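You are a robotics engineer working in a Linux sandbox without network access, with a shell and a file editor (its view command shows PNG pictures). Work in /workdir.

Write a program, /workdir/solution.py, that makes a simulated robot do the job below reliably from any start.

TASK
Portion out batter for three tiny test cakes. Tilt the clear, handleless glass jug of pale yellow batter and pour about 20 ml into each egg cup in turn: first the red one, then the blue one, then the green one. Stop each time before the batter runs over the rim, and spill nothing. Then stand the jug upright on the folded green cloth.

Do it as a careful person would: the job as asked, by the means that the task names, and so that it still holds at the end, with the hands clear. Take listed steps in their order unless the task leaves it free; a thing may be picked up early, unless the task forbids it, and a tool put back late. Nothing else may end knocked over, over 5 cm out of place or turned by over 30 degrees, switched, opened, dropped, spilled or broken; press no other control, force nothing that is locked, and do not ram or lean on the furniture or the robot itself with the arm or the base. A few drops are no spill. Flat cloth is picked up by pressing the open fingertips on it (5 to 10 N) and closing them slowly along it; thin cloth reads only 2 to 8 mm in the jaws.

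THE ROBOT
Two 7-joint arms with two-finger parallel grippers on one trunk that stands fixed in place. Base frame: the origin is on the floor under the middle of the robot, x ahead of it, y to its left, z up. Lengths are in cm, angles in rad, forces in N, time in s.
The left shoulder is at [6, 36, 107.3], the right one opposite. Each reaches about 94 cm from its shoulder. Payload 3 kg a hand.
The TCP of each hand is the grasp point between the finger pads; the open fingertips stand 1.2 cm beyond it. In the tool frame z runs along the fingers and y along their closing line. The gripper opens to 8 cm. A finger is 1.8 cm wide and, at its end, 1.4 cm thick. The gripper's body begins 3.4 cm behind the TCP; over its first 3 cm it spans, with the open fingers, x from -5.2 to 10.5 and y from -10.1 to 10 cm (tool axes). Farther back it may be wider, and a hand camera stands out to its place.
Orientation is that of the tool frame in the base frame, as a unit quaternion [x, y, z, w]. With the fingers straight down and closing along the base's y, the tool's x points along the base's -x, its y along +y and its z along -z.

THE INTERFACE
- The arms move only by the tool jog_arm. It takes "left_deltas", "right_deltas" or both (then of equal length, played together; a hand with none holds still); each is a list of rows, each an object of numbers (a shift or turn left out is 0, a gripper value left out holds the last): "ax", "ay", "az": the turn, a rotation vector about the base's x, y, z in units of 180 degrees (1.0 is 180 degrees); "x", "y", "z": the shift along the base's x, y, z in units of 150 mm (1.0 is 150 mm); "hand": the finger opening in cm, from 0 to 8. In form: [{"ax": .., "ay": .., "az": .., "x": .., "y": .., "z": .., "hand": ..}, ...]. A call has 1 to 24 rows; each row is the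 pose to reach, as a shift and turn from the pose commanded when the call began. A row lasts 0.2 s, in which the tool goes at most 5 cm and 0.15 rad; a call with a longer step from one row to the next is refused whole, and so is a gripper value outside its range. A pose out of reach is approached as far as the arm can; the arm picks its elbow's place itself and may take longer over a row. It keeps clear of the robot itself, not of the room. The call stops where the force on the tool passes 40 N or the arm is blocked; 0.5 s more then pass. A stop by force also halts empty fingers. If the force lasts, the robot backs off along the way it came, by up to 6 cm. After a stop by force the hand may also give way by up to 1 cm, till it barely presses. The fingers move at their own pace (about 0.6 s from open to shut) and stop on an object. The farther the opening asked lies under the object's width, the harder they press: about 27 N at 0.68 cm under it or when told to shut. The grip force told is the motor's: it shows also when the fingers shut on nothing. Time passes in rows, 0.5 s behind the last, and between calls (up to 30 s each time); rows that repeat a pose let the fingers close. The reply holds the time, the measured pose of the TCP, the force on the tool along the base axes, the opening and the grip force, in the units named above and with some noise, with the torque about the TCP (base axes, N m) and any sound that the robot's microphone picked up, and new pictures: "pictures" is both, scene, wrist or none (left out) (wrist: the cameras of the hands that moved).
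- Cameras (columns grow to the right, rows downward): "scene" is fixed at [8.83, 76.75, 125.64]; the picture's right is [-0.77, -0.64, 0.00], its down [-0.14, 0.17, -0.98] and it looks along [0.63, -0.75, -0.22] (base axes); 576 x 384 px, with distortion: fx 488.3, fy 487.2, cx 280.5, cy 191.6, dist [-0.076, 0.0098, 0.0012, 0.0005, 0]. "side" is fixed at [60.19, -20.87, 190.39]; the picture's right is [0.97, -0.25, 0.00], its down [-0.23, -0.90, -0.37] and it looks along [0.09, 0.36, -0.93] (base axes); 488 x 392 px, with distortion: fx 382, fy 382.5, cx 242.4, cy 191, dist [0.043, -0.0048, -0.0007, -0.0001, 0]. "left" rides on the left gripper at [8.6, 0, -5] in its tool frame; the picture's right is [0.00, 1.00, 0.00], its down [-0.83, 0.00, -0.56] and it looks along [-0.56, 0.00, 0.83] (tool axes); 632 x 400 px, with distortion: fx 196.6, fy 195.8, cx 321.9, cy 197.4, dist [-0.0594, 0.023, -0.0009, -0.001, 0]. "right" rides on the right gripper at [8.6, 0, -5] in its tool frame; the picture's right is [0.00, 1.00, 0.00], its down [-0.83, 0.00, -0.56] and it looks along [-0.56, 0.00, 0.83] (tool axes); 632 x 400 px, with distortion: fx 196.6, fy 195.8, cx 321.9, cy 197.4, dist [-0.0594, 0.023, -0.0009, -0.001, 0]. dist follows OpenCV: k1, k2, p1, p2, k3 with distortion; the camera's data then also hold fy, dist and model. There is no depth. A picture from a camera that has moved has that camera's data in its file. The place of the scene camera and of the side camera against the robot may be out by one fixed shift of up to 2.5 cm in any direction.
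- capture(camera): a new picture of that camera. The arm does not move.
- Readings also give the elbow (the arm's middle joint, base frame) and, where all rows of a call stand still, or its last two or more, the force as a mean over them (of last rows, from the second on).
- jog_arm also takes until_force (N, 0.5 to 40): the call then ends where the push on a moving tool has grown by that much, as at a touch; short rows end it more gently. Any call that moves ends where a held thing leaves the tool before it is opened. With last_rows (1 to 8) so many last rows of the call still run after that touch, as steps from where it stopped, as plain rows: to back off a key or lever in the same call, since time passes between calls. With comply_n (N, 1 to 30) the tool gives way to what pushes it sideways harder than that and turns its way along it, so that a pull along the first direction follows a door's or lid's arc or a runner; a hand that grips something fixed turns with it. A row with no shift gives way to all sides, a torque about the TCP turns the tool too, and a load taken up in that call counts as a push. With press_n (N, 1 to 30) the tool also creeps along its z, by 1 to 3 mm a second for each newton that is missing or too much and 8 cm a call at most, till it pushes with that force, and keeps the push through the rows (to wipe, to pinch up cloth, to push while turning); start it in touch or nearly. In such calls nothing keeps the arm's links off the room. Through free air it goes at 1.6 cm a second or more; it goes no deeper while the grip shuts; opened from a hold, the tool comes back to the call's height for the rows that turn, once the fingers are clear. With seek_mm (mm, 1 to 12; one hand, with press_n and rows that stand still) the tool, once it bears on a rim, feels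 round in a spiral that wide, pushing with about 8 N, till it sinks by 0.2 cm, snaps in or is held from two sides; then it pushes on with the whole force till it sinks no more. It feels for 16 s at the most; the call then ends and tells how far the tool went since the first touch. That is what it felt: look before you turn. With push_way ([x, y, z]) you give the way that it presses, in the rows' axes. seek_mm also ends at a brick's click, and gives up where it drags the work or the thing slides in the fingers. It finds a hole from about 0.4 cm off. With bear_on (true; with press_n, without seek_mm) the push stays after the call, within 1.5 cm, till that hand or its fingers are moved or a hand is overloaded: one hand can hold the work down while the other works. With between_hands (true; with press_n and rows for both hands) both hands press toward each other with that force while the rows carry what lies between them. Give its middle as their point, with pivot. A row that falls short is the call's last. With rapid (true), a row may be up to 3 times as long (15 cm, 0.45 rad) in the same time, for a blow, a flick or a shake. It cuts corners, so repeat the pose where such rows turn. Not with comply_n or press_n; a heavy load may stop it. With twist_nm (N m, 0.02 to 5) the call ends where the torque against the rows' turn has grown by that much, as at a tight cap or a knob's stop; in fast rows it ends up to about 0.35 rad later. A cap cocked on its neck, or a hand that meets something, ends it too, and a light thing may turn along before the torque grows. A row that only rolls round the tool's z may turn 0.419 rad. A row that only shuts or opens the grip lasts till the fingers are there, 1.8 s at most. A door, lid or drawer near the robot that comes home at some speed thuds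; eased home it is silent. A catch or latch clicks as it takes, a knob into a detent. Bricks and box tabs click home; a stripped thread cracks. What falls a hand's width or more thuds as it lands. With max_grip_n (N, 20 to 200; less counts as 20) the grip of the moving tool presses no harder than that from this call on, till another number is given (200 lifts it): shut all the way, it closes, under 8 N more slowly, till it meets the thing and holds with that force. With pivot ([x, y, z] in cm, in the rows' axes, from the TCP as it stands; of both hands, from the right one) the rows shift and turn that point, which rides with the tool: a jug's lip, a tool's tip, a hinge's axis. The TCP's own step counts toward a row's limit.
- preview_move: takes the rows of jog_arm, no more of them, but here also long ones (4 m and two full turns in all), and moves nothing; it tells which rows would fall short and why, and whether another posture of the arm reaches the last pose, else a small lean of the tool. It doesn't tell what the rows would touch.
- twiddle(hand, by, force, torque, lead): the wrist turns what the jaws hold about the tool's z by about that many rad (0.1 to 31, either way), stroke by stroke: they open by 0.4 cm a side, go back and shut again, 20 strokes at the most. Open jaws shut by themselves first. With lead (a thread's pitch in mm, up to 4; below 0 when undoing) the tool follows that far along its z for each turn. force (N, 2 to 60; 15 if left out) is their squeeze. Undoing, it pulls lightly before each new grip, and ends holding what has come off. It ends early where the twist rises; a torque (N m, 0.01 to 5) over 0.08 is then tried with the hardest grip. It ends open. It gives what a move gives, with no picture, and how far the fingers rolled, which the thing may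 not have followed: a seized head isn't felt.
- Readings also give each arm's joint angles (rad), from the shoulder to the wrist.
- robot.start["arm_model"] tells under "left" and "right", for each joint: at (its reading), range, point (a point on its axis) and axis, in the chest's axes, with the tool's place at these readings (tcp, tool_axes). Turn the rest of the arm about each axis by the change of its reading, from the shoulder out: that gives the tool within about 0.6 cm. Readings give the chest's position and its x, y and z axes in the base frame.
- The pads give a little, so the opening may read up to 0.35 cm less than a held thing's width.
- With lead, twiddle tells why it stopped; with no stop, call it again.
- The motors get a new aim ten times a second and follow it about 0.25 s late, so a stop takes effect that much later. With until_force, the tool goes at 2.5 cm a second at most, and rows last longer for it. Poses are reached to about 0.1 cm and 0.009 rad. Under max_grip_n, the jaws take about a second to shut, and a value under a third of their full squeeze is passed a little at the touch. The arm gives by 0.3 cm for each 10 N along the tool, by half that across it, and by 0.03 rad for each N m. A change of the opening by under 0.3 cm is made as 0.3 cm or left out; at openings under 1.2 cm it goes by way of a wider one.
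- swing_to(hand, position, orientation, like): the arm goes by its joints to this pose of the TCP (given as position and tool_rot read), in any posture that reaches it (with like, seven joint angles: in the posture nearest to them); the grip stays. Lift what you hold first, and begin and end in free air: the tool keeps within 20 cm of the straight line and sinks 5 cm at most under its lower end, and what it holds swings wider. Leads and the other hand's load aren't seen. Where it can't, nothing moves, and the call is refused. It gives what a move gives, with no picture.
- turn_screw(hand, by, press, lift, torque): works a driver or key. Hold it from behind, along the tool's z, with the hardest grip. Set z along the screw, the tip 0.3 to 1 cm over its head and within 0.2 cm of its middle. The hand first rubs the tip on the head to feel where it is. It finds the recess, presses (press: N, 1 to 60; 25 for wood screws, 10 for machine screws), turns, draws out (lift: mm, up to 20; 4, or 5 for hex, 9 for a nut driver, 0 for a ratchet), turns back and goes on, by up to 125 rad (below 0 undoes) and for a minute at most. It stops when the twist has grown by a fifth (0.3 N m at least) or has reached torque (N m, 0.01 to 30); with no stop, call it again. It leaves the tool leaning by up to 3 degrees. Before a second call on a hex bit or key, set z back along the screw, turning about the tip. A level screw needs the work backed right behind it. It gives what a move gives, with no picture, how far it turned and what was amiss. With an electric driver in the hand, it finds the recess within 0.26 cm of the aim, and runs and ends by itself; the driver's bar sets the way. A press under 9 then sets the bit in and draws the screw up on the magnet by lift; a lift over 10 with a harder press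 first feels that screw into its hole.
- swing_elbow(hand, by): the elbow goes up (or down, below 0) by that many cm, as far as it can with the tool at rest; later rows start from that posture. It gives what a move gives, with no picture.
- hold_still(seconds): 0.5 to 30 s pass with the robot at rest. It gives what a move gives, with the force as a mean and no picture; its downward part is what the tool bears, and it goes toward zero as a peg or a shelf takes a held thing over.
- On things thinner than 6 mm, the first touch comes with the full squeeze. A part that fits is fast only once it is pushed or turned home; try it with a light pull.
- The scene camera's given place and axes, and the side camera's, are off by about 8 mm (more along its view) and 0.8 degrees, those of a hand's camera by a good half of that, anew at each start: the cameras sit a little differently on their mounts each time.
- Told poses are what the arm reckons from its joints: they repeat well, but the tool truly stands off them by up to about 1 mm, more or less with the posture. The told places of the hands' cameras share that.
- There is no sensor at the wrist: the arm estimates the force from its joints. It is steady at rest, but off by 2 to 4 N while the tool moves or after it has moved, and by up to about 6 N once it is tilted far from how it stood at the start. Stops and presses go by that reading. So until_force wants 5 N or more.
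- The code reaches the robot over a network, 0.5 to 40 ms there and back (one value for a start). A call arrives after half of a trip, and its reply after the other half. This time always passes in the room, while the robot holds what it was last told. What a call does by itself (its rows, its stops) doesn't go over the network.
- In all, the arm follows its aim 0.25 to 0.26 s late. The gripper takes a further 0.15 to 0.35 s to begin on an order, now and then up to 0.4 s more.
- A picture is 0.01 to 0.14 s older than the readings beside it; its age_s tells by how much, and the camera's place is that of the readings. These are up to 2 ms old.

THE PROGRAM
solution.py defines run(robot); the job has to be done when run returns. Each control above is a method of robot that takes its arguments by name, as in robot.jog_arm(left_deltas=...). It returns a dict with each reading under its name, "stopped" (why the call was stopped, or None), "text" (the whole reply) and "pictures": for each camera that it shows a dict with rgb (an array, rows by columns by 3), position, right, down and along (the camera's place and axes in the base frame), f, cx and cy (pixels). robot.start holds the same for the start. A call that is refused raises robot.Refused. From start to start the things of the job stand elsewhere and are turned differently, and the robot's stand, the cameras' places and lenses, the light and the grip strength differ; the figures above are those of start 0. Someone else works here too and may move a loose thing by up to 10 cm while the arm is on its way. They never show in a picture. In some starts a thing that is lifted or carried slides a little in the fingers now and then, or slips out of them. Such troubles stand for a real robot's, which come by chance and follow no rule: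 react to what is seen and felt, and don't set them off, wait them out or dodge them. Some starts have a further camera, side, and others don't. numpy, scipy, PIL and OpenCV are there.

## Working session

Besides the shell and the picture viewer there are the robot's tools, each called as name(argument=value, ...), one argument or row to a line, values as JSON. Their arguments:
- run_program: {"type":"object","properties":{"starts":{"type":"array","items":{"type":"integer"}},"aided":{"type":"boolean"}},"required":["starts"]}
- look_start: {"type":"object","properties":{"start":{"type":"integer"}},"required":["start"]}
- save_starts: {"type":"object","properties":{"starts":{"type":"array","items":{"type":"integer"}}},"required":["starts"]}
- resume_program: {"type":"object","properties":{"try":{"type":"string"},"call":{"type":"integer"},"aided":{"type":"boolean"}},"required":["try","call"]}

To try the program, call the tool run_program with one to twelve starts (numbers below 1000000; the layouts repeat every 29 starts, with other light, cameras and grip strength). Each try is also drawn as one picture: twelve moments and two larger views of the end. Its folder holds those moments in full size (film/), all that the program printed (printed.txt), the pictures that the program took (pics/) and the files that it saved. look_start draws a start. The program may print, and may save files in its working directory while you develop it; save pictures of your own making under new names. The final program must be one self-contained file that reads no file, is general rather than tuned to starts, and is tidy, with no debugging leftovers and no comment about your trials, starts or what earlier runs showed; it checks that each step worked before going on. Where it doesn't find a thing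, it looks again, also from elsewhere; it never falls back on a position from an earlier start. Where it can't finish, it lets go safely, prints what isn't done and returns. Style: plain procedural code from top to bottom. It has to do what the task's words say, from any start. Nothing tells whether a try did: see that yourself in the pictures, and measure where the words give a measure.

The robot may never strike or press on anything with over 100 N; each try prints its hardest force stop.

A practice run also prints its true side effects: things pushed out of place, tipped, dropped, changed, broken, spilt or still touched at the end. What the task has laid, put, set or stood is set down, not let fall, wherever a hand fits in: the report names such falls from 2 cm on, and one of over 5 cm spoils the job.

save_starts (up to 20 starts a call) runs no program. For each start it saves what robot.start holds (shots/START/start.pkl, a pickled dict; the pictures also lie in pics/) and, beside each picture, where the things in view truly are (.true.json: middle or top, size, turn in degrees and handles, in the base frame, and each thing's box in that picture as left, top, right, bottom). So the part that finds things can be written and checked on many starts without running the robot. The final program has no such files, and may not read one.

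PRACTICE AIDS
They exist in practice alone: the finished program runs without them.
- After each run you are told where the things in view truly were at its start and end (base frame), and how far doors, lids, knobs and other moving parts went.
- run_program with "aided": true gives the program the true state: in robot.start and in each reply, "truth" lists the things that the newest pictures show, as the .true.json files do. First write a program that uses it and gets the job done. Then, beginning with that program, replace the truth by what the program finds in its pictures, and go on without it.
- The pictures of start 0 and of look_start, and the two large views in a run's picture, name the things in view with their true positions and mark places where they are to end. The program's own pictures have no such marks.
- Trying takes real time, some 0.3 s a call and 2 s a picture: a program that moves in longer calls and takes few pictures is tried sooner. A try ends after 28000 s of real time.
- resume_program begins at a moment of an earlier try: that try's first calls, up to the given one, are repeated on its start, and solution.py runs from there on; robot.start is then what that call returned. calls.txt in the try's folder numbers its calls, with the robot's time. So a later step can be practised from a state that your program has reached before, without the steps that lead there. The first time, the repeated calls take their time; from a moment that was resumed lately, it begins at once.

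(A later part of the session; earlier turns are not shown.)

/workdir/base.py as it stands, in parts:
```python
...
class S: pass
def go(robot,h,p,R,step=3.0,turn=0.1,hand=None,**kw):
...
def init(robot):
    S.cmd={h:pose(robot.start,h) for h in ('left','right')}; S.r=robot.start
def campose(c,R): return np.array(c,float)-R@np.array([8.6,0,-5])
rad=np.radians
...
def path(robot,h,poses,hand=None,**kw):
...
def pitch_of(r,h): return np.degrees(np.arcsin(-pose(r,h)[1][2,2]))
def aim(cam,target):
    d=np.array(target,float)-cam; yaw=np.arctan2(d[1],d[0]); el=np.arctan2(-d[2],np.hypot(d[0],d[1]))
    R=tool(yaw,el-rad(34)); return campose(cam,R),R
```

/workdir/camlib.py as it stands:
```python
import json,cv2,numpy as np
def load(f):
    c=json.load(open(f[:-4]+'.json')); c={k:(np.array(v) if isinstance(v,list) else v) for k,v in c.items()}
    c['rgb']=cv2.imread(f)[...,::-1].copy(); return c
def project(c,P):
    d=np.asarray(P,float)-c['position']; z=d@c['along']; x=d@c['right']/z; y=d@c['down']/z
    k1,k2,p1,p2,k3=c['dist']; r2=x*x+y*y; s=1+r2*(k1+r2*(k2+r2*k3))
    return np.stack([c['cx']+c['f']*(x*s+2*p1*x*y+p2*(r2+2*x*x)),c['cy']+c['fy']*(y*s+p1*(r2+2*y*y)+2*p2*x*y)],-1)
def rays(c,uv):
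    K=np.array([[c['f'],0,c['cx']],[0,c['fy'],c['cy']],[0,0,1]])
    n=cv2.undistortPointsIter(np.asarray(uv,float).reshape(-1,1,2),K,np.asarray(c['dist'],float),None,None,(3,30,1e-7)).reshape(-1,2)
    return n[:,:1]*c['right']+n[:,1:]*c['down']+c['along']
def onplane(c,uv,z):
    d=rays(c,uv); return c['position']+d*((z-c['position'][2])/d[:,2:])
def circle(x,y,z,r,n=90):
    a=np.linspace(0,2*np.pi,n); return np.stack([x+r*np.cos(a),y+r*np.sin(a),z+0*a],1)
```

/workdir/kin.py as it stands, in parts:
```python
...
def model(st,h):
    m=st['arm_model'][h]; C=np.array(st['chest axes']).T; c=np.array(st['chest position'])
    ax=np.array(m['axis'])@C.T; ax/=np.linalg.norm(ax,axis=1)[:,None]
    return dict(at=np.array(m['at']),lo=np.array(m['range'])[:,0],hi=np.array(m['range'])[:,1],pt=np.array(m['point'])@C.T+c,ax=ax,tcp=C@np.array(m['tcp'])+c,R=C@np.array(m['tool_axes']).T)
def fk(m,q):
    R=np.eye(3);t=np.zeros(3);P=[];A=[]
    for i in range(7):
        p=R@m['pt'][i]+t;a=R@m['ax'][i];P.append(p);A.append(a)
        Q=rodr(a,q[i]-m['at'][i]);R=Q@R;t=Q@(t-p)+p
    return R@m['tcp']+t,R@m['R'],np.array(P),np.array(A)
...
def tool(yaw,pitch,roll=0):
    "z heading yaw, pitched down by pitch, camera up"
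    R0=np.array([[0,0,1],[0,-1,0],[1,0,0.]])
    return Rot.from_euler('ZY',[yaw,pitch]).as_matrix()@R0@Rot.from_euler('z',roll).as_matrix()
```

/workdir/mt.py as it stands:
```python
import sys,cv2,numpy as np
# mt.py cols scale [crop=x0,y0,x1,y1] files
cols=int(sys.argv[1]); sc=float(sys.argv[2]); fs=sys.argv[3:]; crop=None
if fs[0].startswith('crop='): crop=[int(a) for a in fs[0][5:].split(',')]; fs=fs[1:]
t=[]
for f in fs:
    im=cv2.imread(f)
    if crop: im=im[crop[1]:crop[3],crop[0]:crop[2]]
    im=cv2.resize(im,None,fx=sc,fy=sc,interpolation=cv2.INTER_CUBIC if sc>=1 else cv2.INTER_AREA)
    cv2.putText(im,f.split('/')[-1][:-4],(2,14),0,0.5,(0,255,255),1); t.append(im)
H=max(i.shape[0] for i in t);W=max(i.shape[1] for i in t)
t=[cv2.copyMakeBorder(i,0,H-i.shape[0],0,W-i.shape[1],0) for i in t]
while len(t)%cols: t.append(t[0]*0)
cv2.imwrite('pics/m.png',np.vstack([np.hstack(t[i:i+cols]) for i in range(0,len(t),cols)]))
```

View /workdir/pics/m1.png

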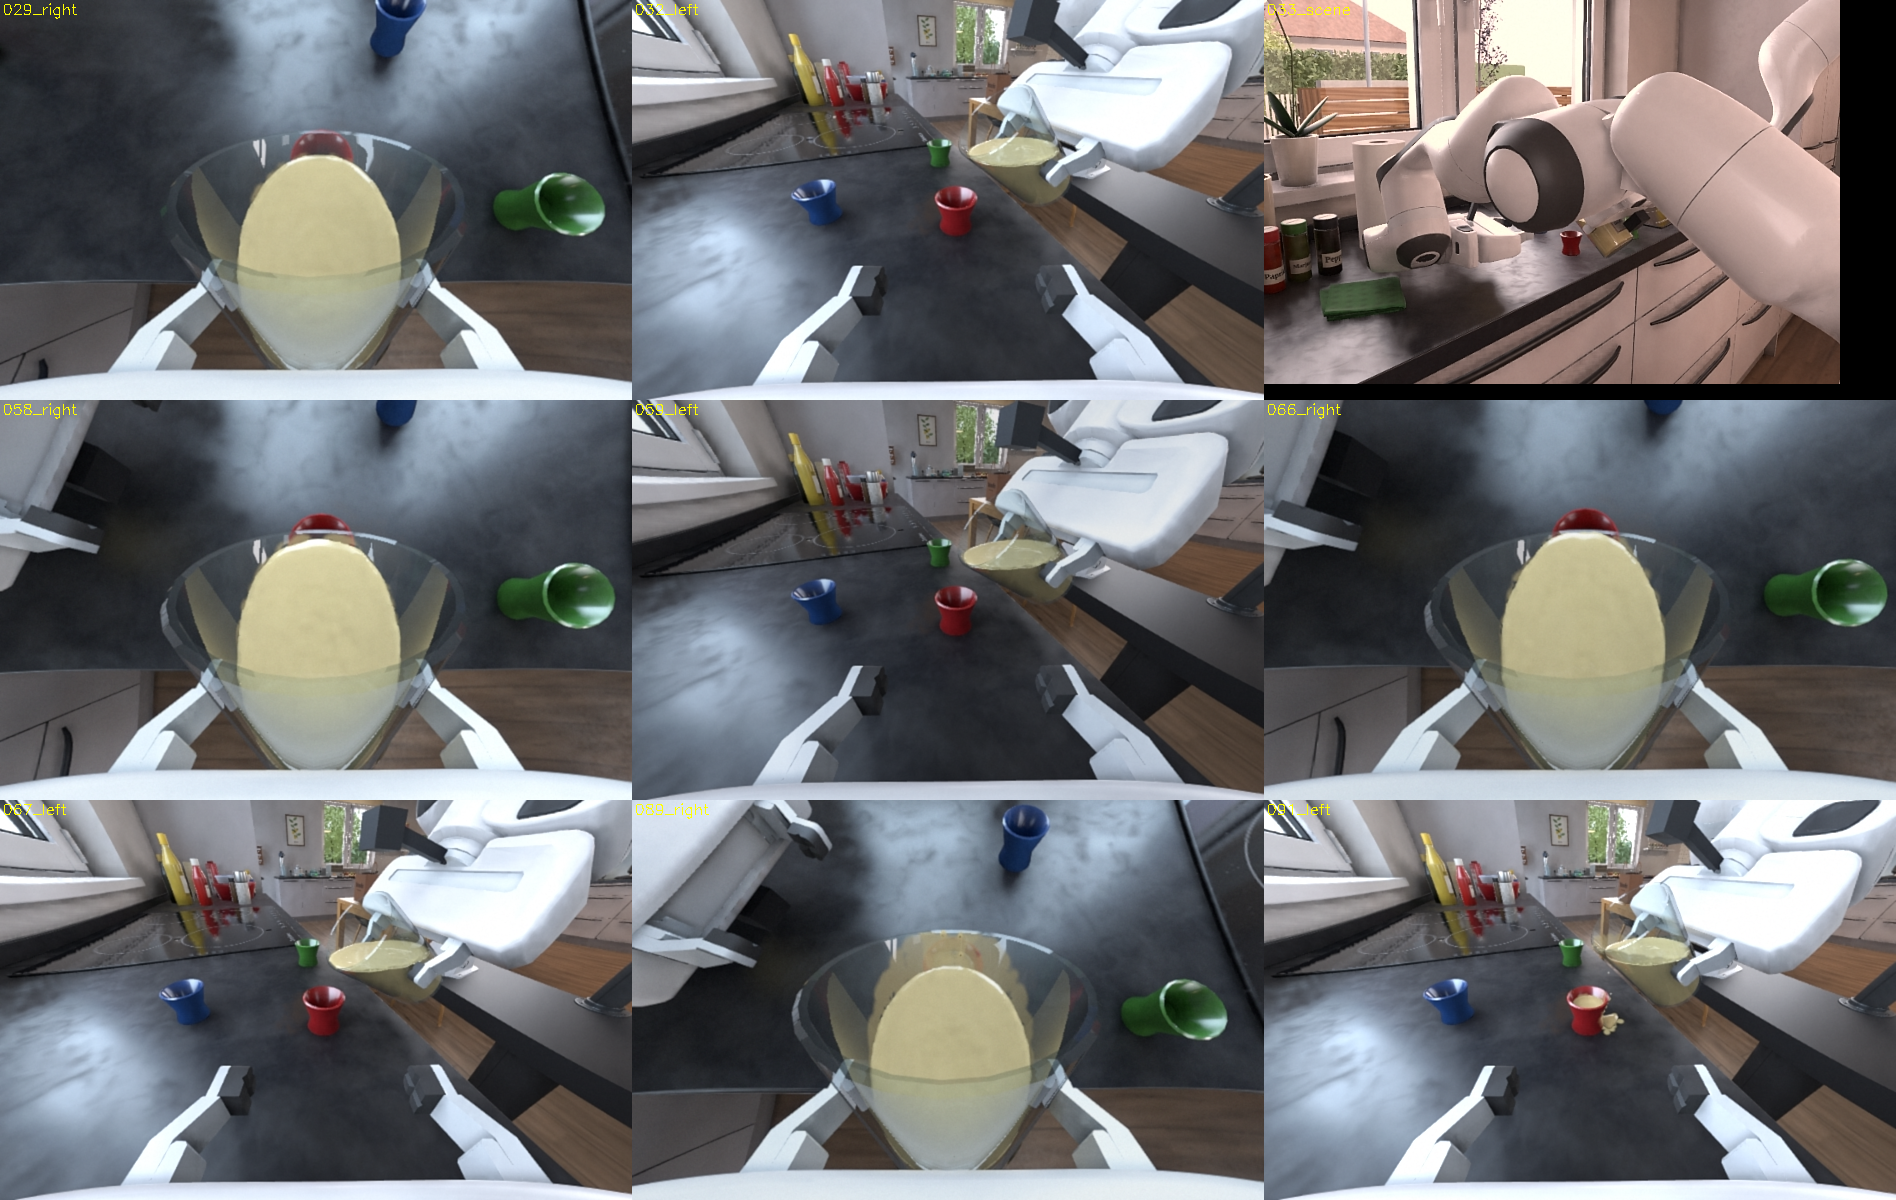

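View /workdir/pics/m.png

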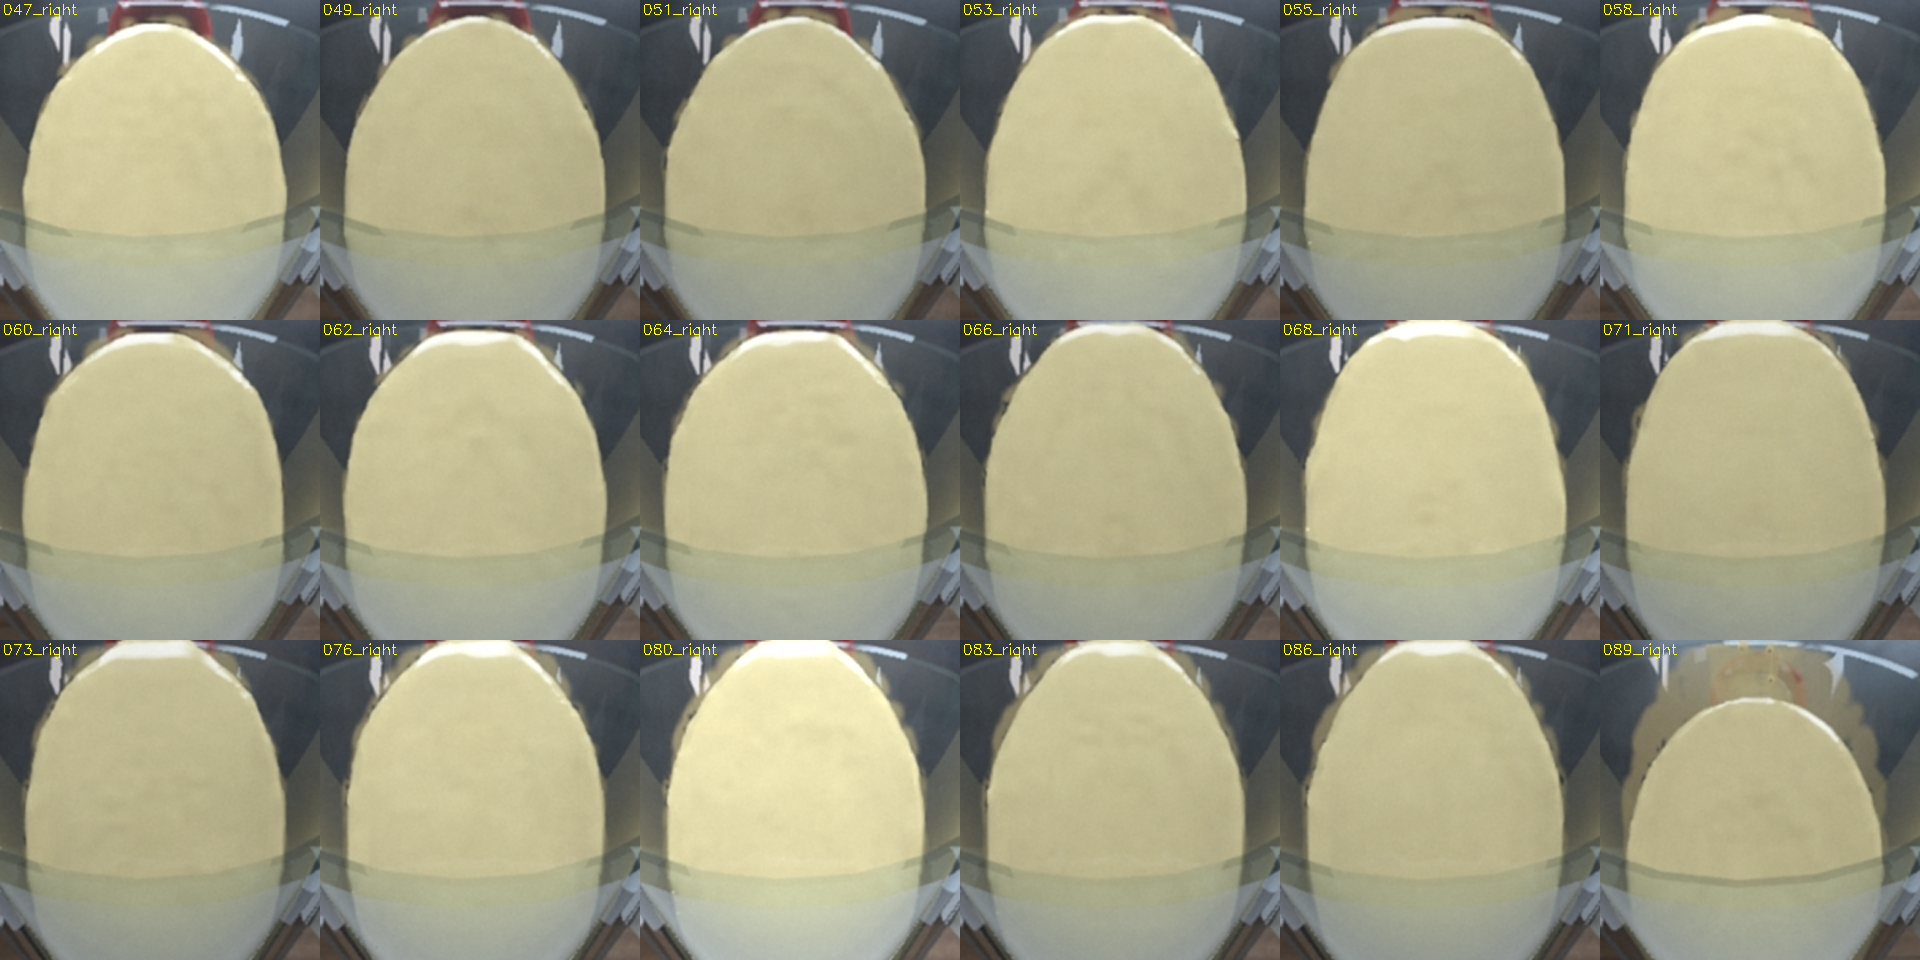

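```bash
cd /workdir; d=runs/005_start0/pics; python3 mt.py 4 3.6 crop=275,125,405,250 $(ls $d/*left.png | tail -12)
```

```text
(no output)
```

View /workdir/pics/m.png

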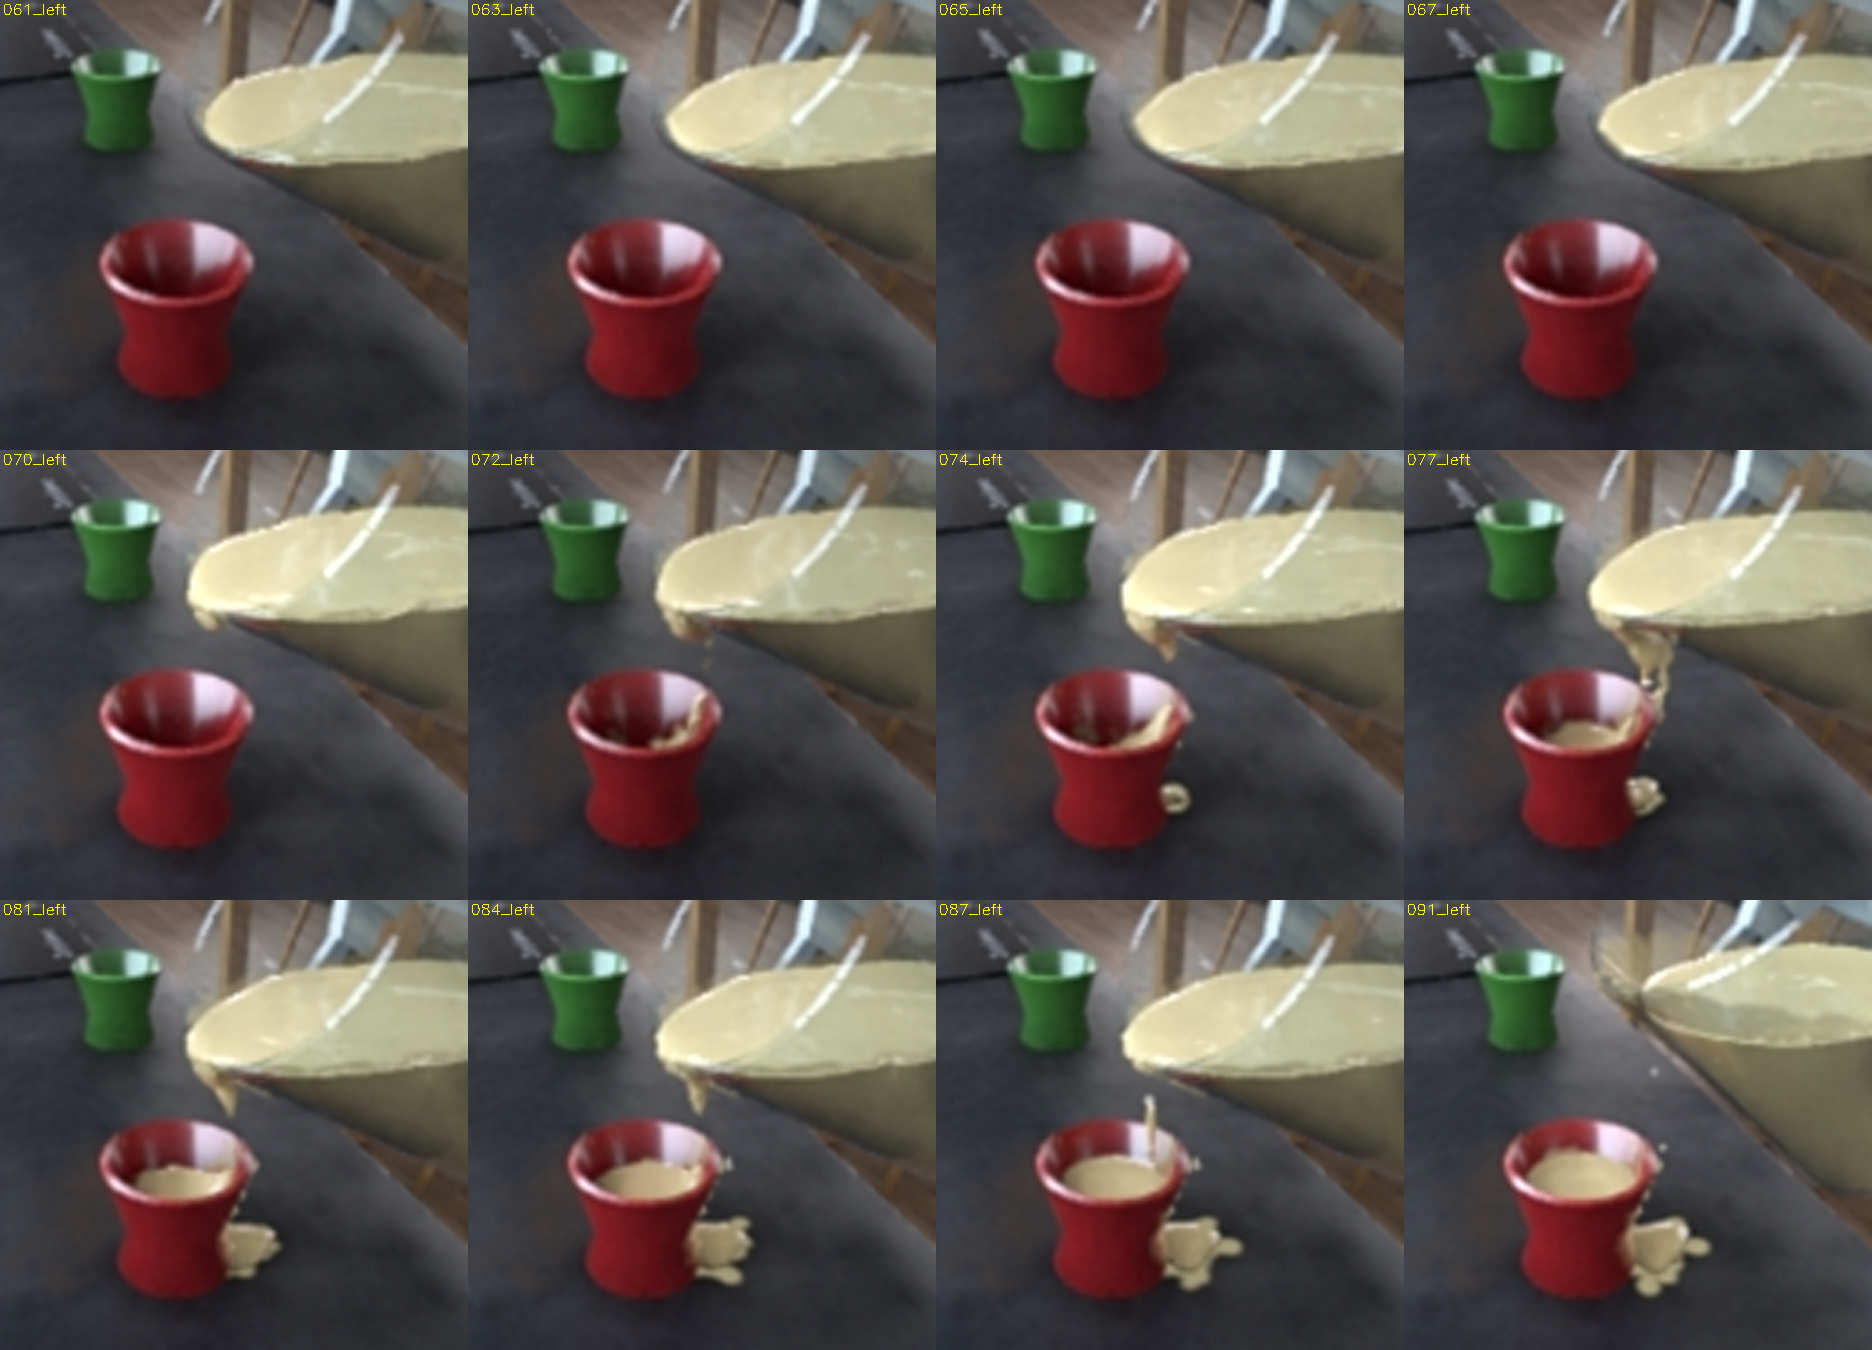

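```bash
cd /workdir; cat > ov.py <<'E'
from kin import *
from camlib import *
import sys
def spheres(m,q):
    t,R,P,A=fk(m,q)
    L=[[0,y,z,2.8] for y in (-7.6,-3.8,0,3.8,7.6) for z in (-5.4,-8)]+[[0,y,0,1.3] for y in (-4.8,4.8)]+[[-3.2,0,z,2.0] for z in (-5,-8)]+[[8.6,0,-5.5,2.2]]+[[0,0,z,4.6] for z in (-13,-17.5,-22)]
    L=np.array(L); out=[np.c_[t+L[:,:3]@R.T,L[:,3]]]
    w=P[4]; 
    out.append([[*w,5.2],[*(w+A[5]*7.5),4.5]]+[[*(w-A[4]*k+A[5]*s),r] for k,s,r in ((7,8,3.5),(14,6,4),(22,1,6),(30,0,6))]+[[*P[3],7]])
    return np.vstack(out)
outs=[]
for s in (22,13,5,2,27,4):
    st=pickle.load(open(f'shots/{s}/start.pkl','rb')); c=st['pictures']['scene' if s!=4 else 'side']
    im=cv2.resize(c['rgb'],None,fx=1.6,fy=1.6,interpolation=cv2.INTER_CUBIC)
    for h in ('left','right'):
        for p in spheres(model(st,h),st[h+'_joint angles']):
            d=(p[:3]-c['position'])@c['along']
            if d<10: continue
            uv=project(c,p[:3])
            if np.abs(uv).max()<900: cv2.circle(im,tuple(int(x) for x in uv*1.6),int(p[3]*c['f']/d*1.6),(255,0,0) if h=='left' else (0,120,255),1)
    o=np.zeros((480,920,3),np.uint8); im=im[:480,:920]; o[:im.shape[0],:im.shape[1]]=im; outs.append(o)
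cv2.imwrite('pics/m.png',np.vstack([np.hstack(outs[i:i+2]) for i in (0,2,4)])[...,::-1])
E
python3 ov.py
```

```text
(no output)
```

View /workdir/pics/m.png

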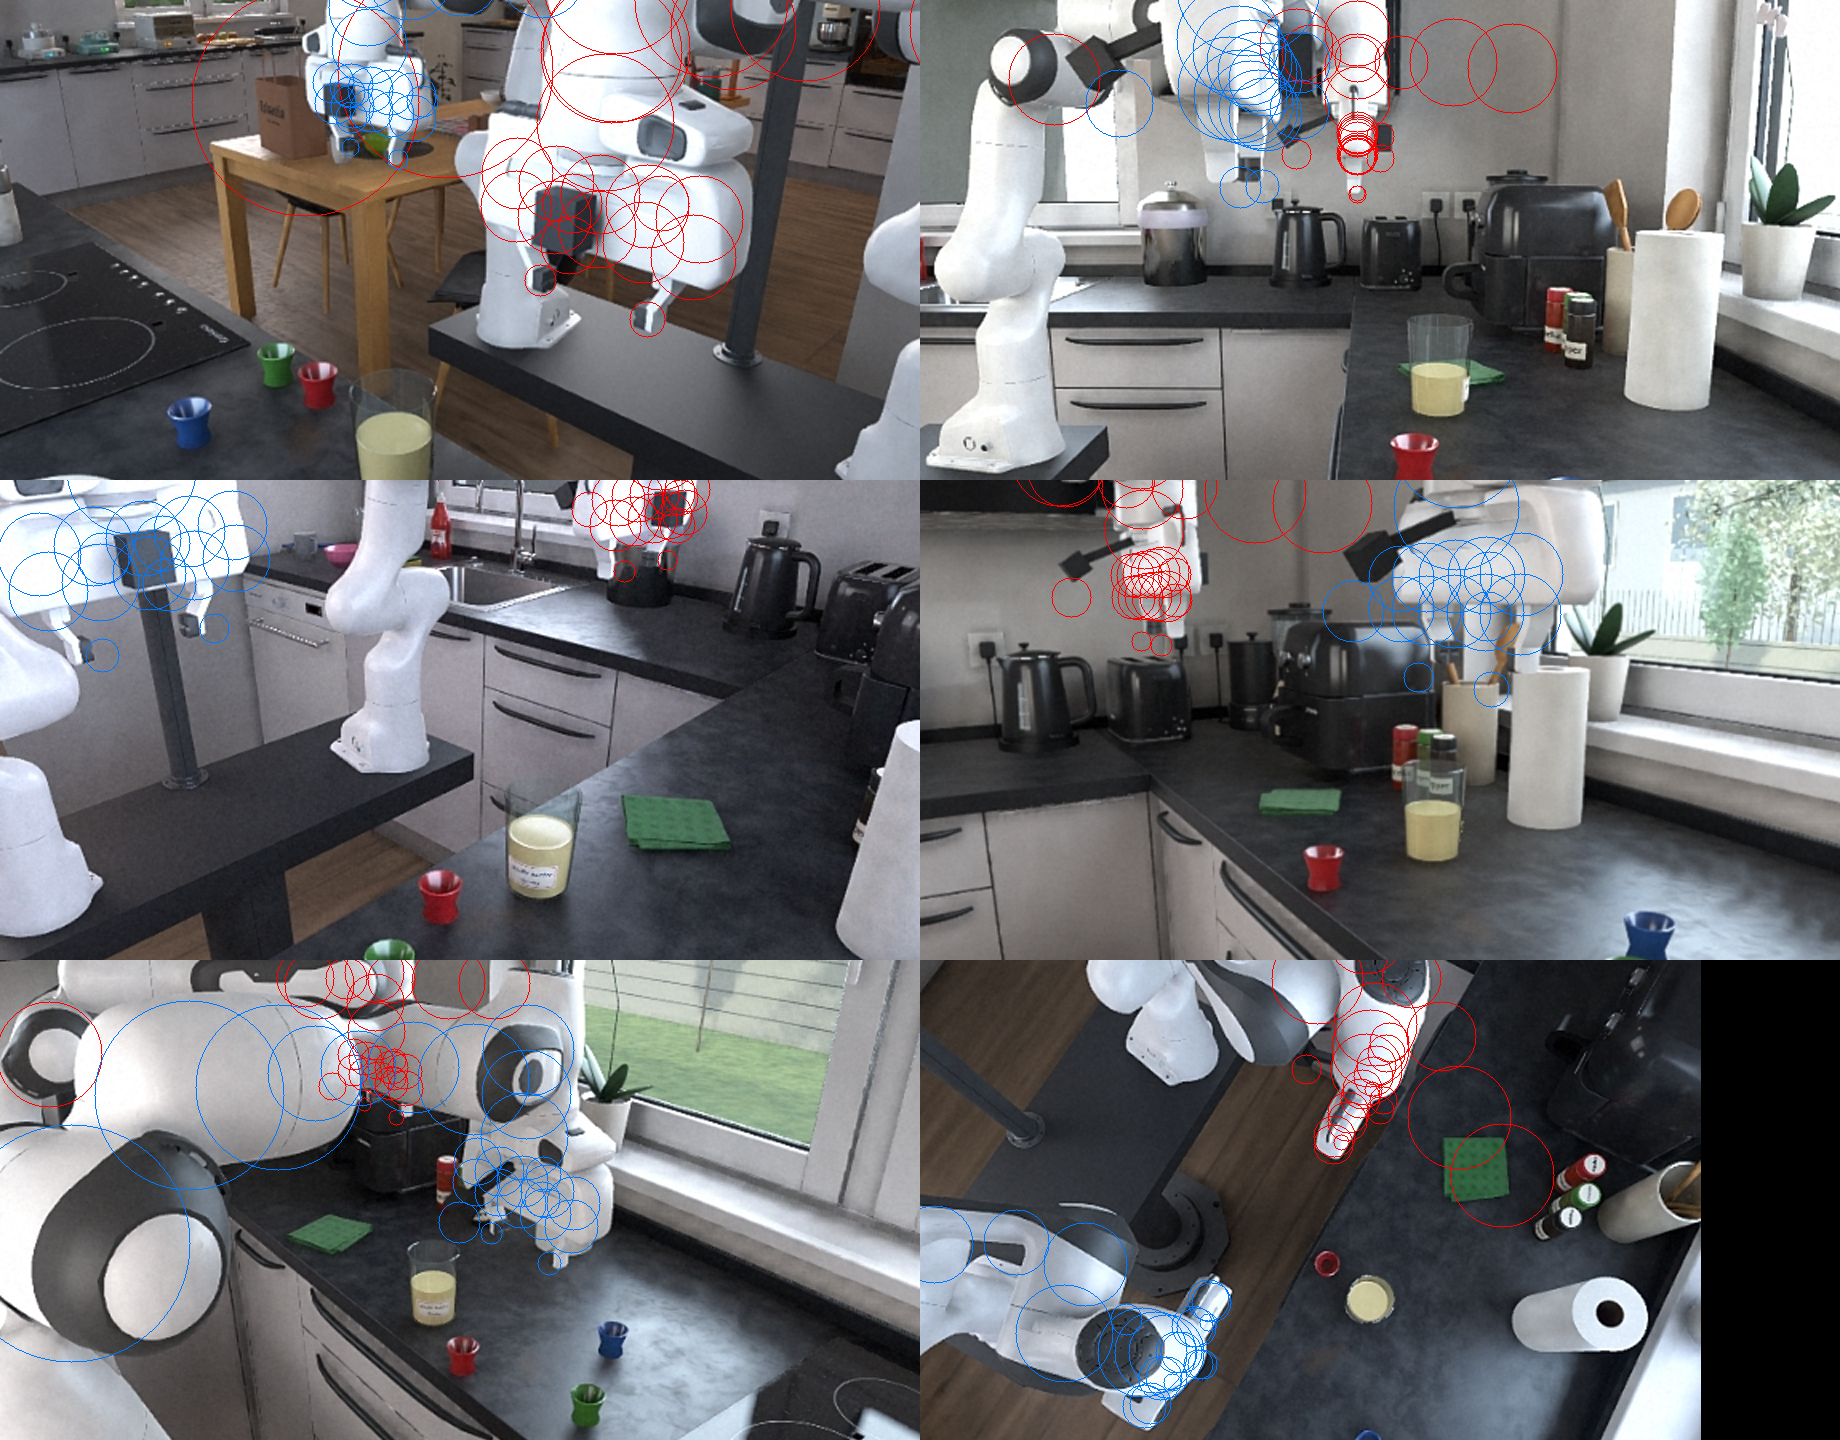

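```bash
cd /workdir; sed -n 20,34p runs/005_start0/calls.txt; cat > e4.py <<'E'
def beige(pic,cup):
    a=np.linspace(0,2*np.pi,40); P=cup+np.c_[1.9*np.cos(a),1.9*np.sin(a),4.3+0*a]
    uv=project(pic,P); m=np.zeros(pic['rgb'].shape[:2],np.uint8); cv2.fillConvexPoly(m,np.round(uv).astype(np.int32),1)
    c=pic['rgb'][m>0].astype(float)
    return np.mean((c[:,1]>c[:,2]+12)&(c[:,0]>c[:,1])&(c[:,1]>0.65*c[:,0])&(c[:,1]>70))
def run(robot):
    init(robot); st=robot.start
    h='right'; cup=np.array([68.1,-2.8,91.0]); yaw=0; u=np.array([1,0,0.])
    S.cmd[h]=(S.cmd[h][0],tool(0,rad(46)))
    LIP=np.array([6,0,4.5])
    def at(th,z=None,off=-1.0):
        z=12*np.cos(rad(th))+1.0 if z is None else z
        R=tool(yaw,rad(th)); return cup-u*off+[0,0,z]-R@LIP,R
    p,R=aim(cup+[0,15,19],cup+[0,0,4]); R=tool(rad(-80),rad(25)); p=campose(cup+[0,15,19],R)
    go(robot,'left',p,R)
    go(robot,h,*at(50),step=1,turn=0.03)
    t=50; f=0
    while t<60:
        if f<0.03 or t<0: t+=0.4
        if f<0.03: r=path(robot,h,[at(t)])
        else: time.sleep(0.4)
        r=robot.capture(camera='left'); f=beige(r['pictures']['left'],cup)
        if f>0.01: robot.capture(camera='scene')
        print(t,round(pitch_of(S.r,h),2),r.get('clock'),f)
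        if f>0.40 or r.get('clock',0)>80: break
        S.n=getattr(S,'n',0)+(f>=0.03)
        if S.n>25: break
    path(robot,h,[at(t-4),at(t-6)])
    for k in range(6):
        robot.capture(camera='left'); time.sleep(0.7)
    go(robot,h,*at(35,off=8),step=1,turn=0.05); robot.capture(camera='left'); robot.capture(camera='right')
    go(robot,h,*at(35,z=20,off=8),step=1,turn=0.05)
    go(robot,h,*at(0,z=22,off=8),step=1,turn=0.05) if 0 else None
    robot.hold_still(seconds=5); robot.capture(camera='left')
E
cat kin.py camlib.py base.py e4.py > solution.py
```

```text
20 21.1 s capture
21 24.6 s jog_arm
22 24.7 s capture
23 29.8 s jog_arm
24 29.9 s capture
25 32.5 s swing_to
26 34.0 s jog_arm
27 34.1 s capture
28 34.1 s capture
29 35.1 s jog_arm
30 35.1 s capture
31 36.1 s jog_arm
32 36.1 s capture
33 37.1 s jog_arm
34 37.1 s capture
```

resume_program(
  try="005_start0",
  call=26,
  aided=true,
)

```text
start 0: the program ran to its end; ended at 76 s after 92 calls; force stops 0; side effects: batter jug is still touched; picture: runs/006_start0/film.png
truly, at the start (base frame, cm): jug of waffle batter middle [72.5, 17.4, 97.0], turned -79.0 degrees; egg cup middle [68.1, -2.8, 93.1], turned 109.0 degrees; egg cup middle [83.4, -10.3, 93.1], turned -121.0 degrees; egg cup middle [64.7, -21.2, 93.1], turned -42.0 degrees; folded cleaning cloth middle [79.2, 38.9, 91.8], turned 153.0 degrees; hob power key middle [64.4, -48.0, 91.6], slid to -0.0 (shut 0.0, open 0.2); hob minus key middle [64.4, -52.0, 91.6], slid to -0.0 (shut 0.0, open 0.2)
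truly, at the end (base frame, cm): jug of waffle batter middle [53.4, -2.8, 108.5], turned -82.0 degrees; egg cup middle [68.1, -2.8, 93.1], turned 109.0 degrees; egg cup middle [83.4, -10.3, 93.1], turned -121.0 degrees; egg cup middle [64.7, -21.2, 93.1], turned -42.0 degrees; folded cleaning cloth middle [79.2, 38.9, 91.8], turned 153.0 degrees; top tableware drawer middle [81.8, 16.8, 77.4], slid to 0.0 (shut 0.0, open 45.0); kitchen roll middle [103.0, 20.0, 102.5], turned -90.0 degrees; pepper jar middle [95.5, 36.5, 96.5], turned -70.0 degrees; marjoram jar middle [96.5, 42.0, 96.5], turned -70.0 degrees
truly, parts that move: hob power key slides from 0 (shut) to 2 (open) mm: -0 at the start, -0 to -0 on the way, -0 at the end; hob minus key slides from 0 (shut) to 2 (open) mm: -0 at the start, -0 to -0 on the way, -0 at the end; top tableware drawer slides from 0 (shut) to 450 (open) mm: 0 at the start, 0 to 0 on the way, 0 at the end; middle tableware drawer slides from 0 (shut) to 450 (open) mm: 0 at the start, 0 to 0 on the way, 0 at the end; air fryer timer dial turns from 0 (shut) to 270 (open) degrees: 0 at the start, 0 to 0 on the way, 0 at the end
go left [ 68.26  11.32 100.09] err [-0.06  0.04  0.02] 0.0038 q [0.093, 0.382, 0.099, 1.937, 1.436, 1.0, 0.939] F [1.9, 0.9, -0.9] w 8.0 t 36.1
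go right [61.61 -2.8  99.3 ] err [-0.03 -0.06 -0.01] 0.0045 q [0.644, 0.237, -0.126, 2.121, -1.084, 0.339, -1.646] F [0.2, -0.2, -4.7] w 7.73 t 37.3
50.4 50.12 None 0.0
50.8 50.48 None 0.0
51.199999999999996 51.21 None 0.0
51.599999999999994 51.21 None 0.0
51.99999999999999 51.93 None 0.0
52.39999999999999 52.66 None 0.0
52.79999999999999 52.66 None 0.0
53.19999999999999 53.27 None 0.0
53.59999999999999 53.27 None 0.0
53.999999999999986 54.0 None 0.0
54.399999999999984 54.36 None 0.0012345679012345679
54.79999999999998 54.61 None 0.0
55.19999999999998 54.98 None 0.04218362282878412
55.19999999999998 54.98 None 0.05707196029776675
55.19999999999998 54.98 None 0.11786600496277916
55.19999999999998 54.98 None 0.11042183622828784
55.19999999999998 54.98 None 0.09801488833746898
55.19999999999998 54.98 None 0.13580246913580246
55.19999999999998 54.98 None 0.16419753086419753
55.19999999999998 54.98 None 0.19006211180124225
55.19999999999998 54.98 None 0.20471464019851116
55.19999999999998 54.98 None 0.22704714640198512
55.19999999999998 54.98 None 0.23821339950372208
55.19999999999998 54.98 None 0.23703703703703705
55.19999999999998 54.98 None 0.3074074074074074
55.19999999999998 54.98 None 0.31265508684863524
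55.19999999999998 54.98 None 0.34987593052109184
55.19999999999998 54.98 None 0.315527950310559
55.19999999999998 54.98 None 0.3163771712158809
55.19999999999998 54.98 None 0.31265508684863524
55.19999999999998 54.98 None 0.31234567901234567
55.19999999999998 54.98 None 0.34863523573200994
55.19999999999998 54.98 None 0.37344913151364767
55.19999999999998 54.98 None 0.33540372670807456
55.19999999999998 54.98 None 0.3548387096774194
55.19999999999998 54.98 None 0.3506172839506173
55.19999999999998 54.98 None 0.3411910669975186
55.19999999999998 54.98 None 0.3535980148883375
go right [52.97 -2.8  99.5 ] err [-0.02  0.04  0.08] 0.003 q [0.792, 0.056, -0.122, 2.346, -1.74, 0.538, -0.946] F [2.9, -0.6, -2.7] w 7.73 t 67.6
go right [ 52.97  -2.8  108.67] err [-0.04  0.05 -0.03] 0.003 q [0.784, -0.113, -0.112, 2.344, -1.468, 0.546, -1.276] F [3.0, 0.1, -3.4] w 7.73 t 70.2
```

```bash
cd /workdir; d=runs/006_start0/pics; tail -70 runs/006_start0/calls.txt | tr '\n' ';' | sed 's/ s capture/c/g; s/ s jog_arm/J/g'; python3 mt.py 9 2.6 crop=245,115,325,225 $(ls $d/*left.png | tail -36); ls $d/*scene.png | wc -l
```

```text
49 45.9J;50 45.9c;51 46.6J;52 46.7c;53 47.4J;54 47.5c;55 47.5c;56 48.0c;57 48.0c;58 48.5c;59 48.5c;60 48.9c;61 49.0c;62 49.4c;63 49.5c;64 49.9c;65 50.0c;66 50.4c;67 50.5c;68 50.9c;69 51.0c;70 51.4c;71 51.4c;72 51.9c;73 51.9c;74 52.4c;75 52.4c;76 52.9c;77 52.9c;78 53.4c;79 53.4c;80 53.9c;81 53.9c;82 54.4c;83 54.4c;84 54.8c;85 54.9c;86 55.3c;87 55.4c;88 55.8c;89 55.9c;90 56.3c;91 56.4c;92 56.8c;93 56.9c;94 57.3c;95 57.4c;96 57.8c;97 57.8c;98 58.3c;99 58.3c;100 58.8c;101 58.8c;102 59.3c;103 59.3c;104 59.8c;105 59.8c;106 60.8J;107 60.8c;108 61.5c;109 62.3c;110 63.0c;111 63.8c;112 64.5c;113 67.6J;114 67.6c;115 67.7c;116 70.2J;117 75.8 s hold_still;118 75.8c;26
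```

View /workdir/pics/m.png

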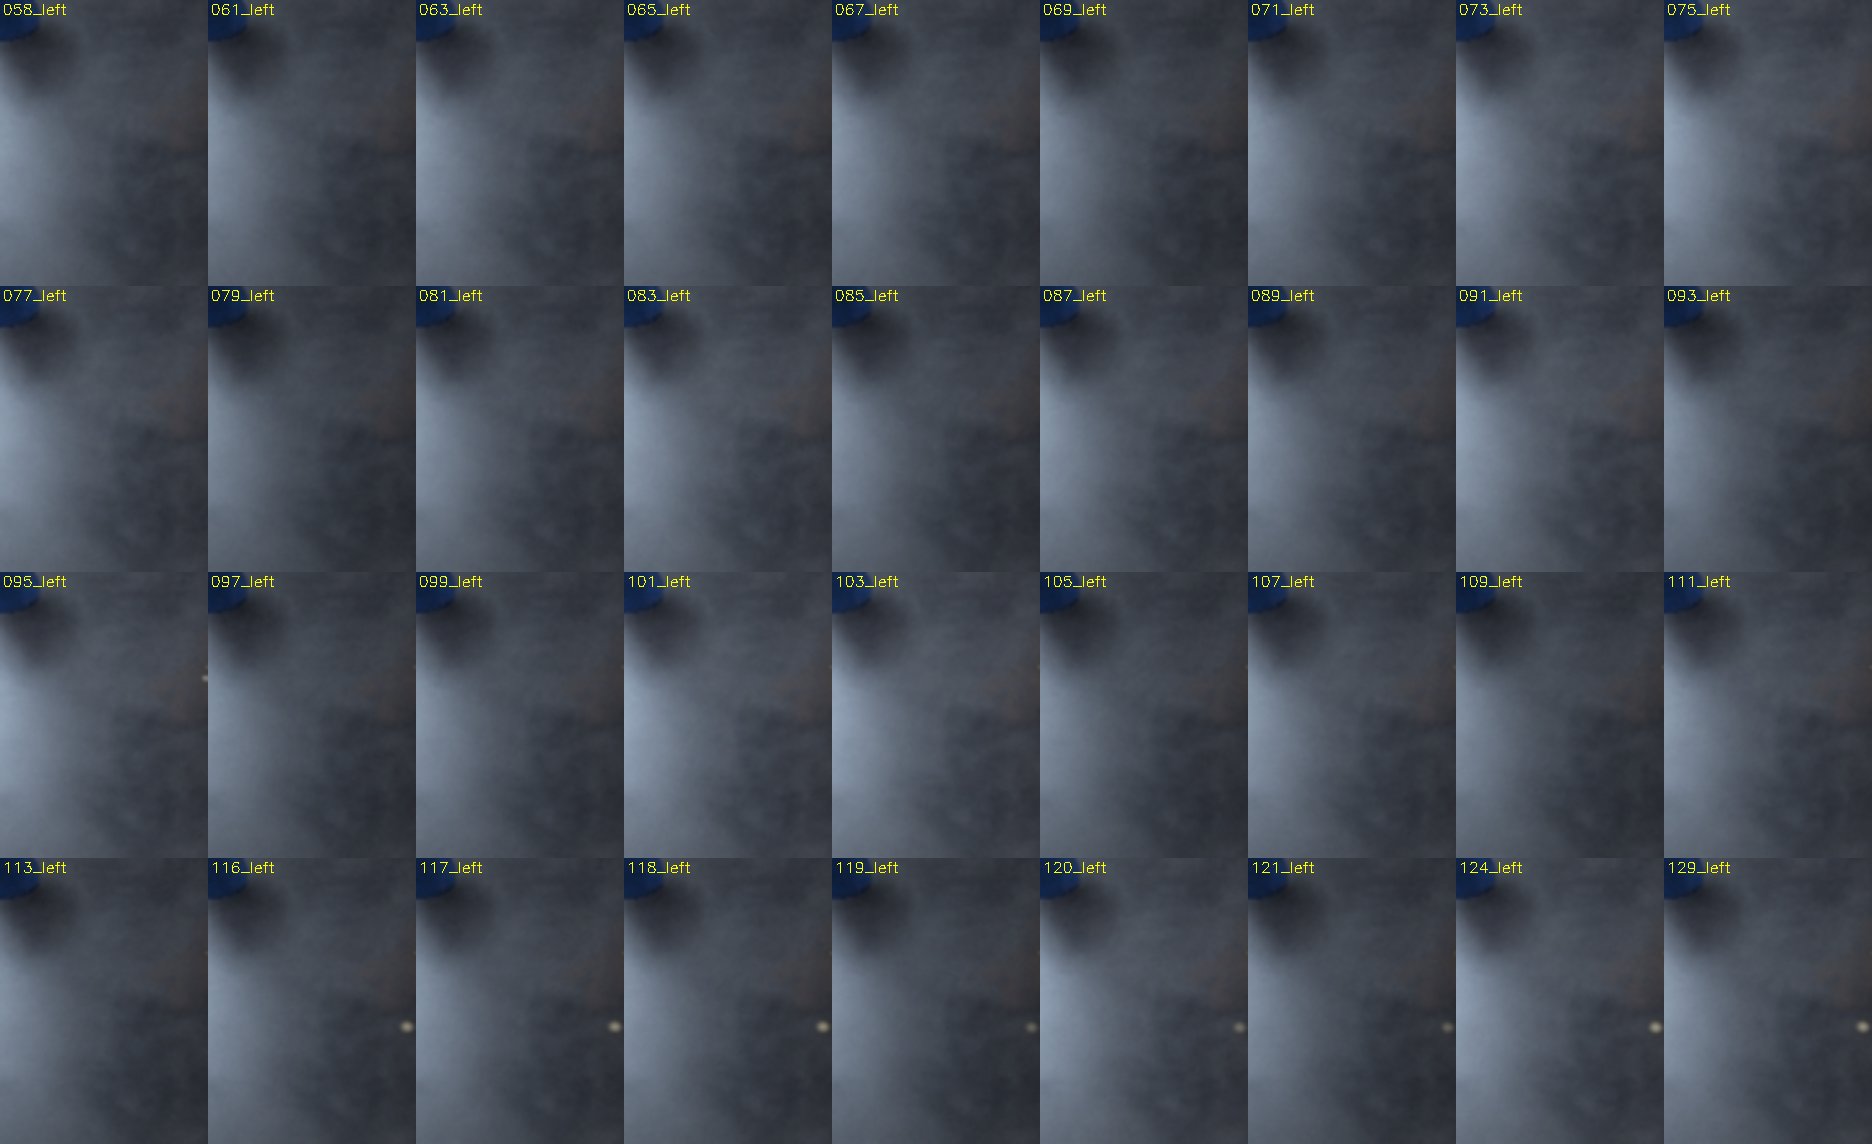

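```bash
cd /workdir; d=runs/006_start0/pics; python3 mt.py 9 2.6 crop=310,105,390,215 $(ls $d/*left.png | tail -36)
```

```text
(no output)
```

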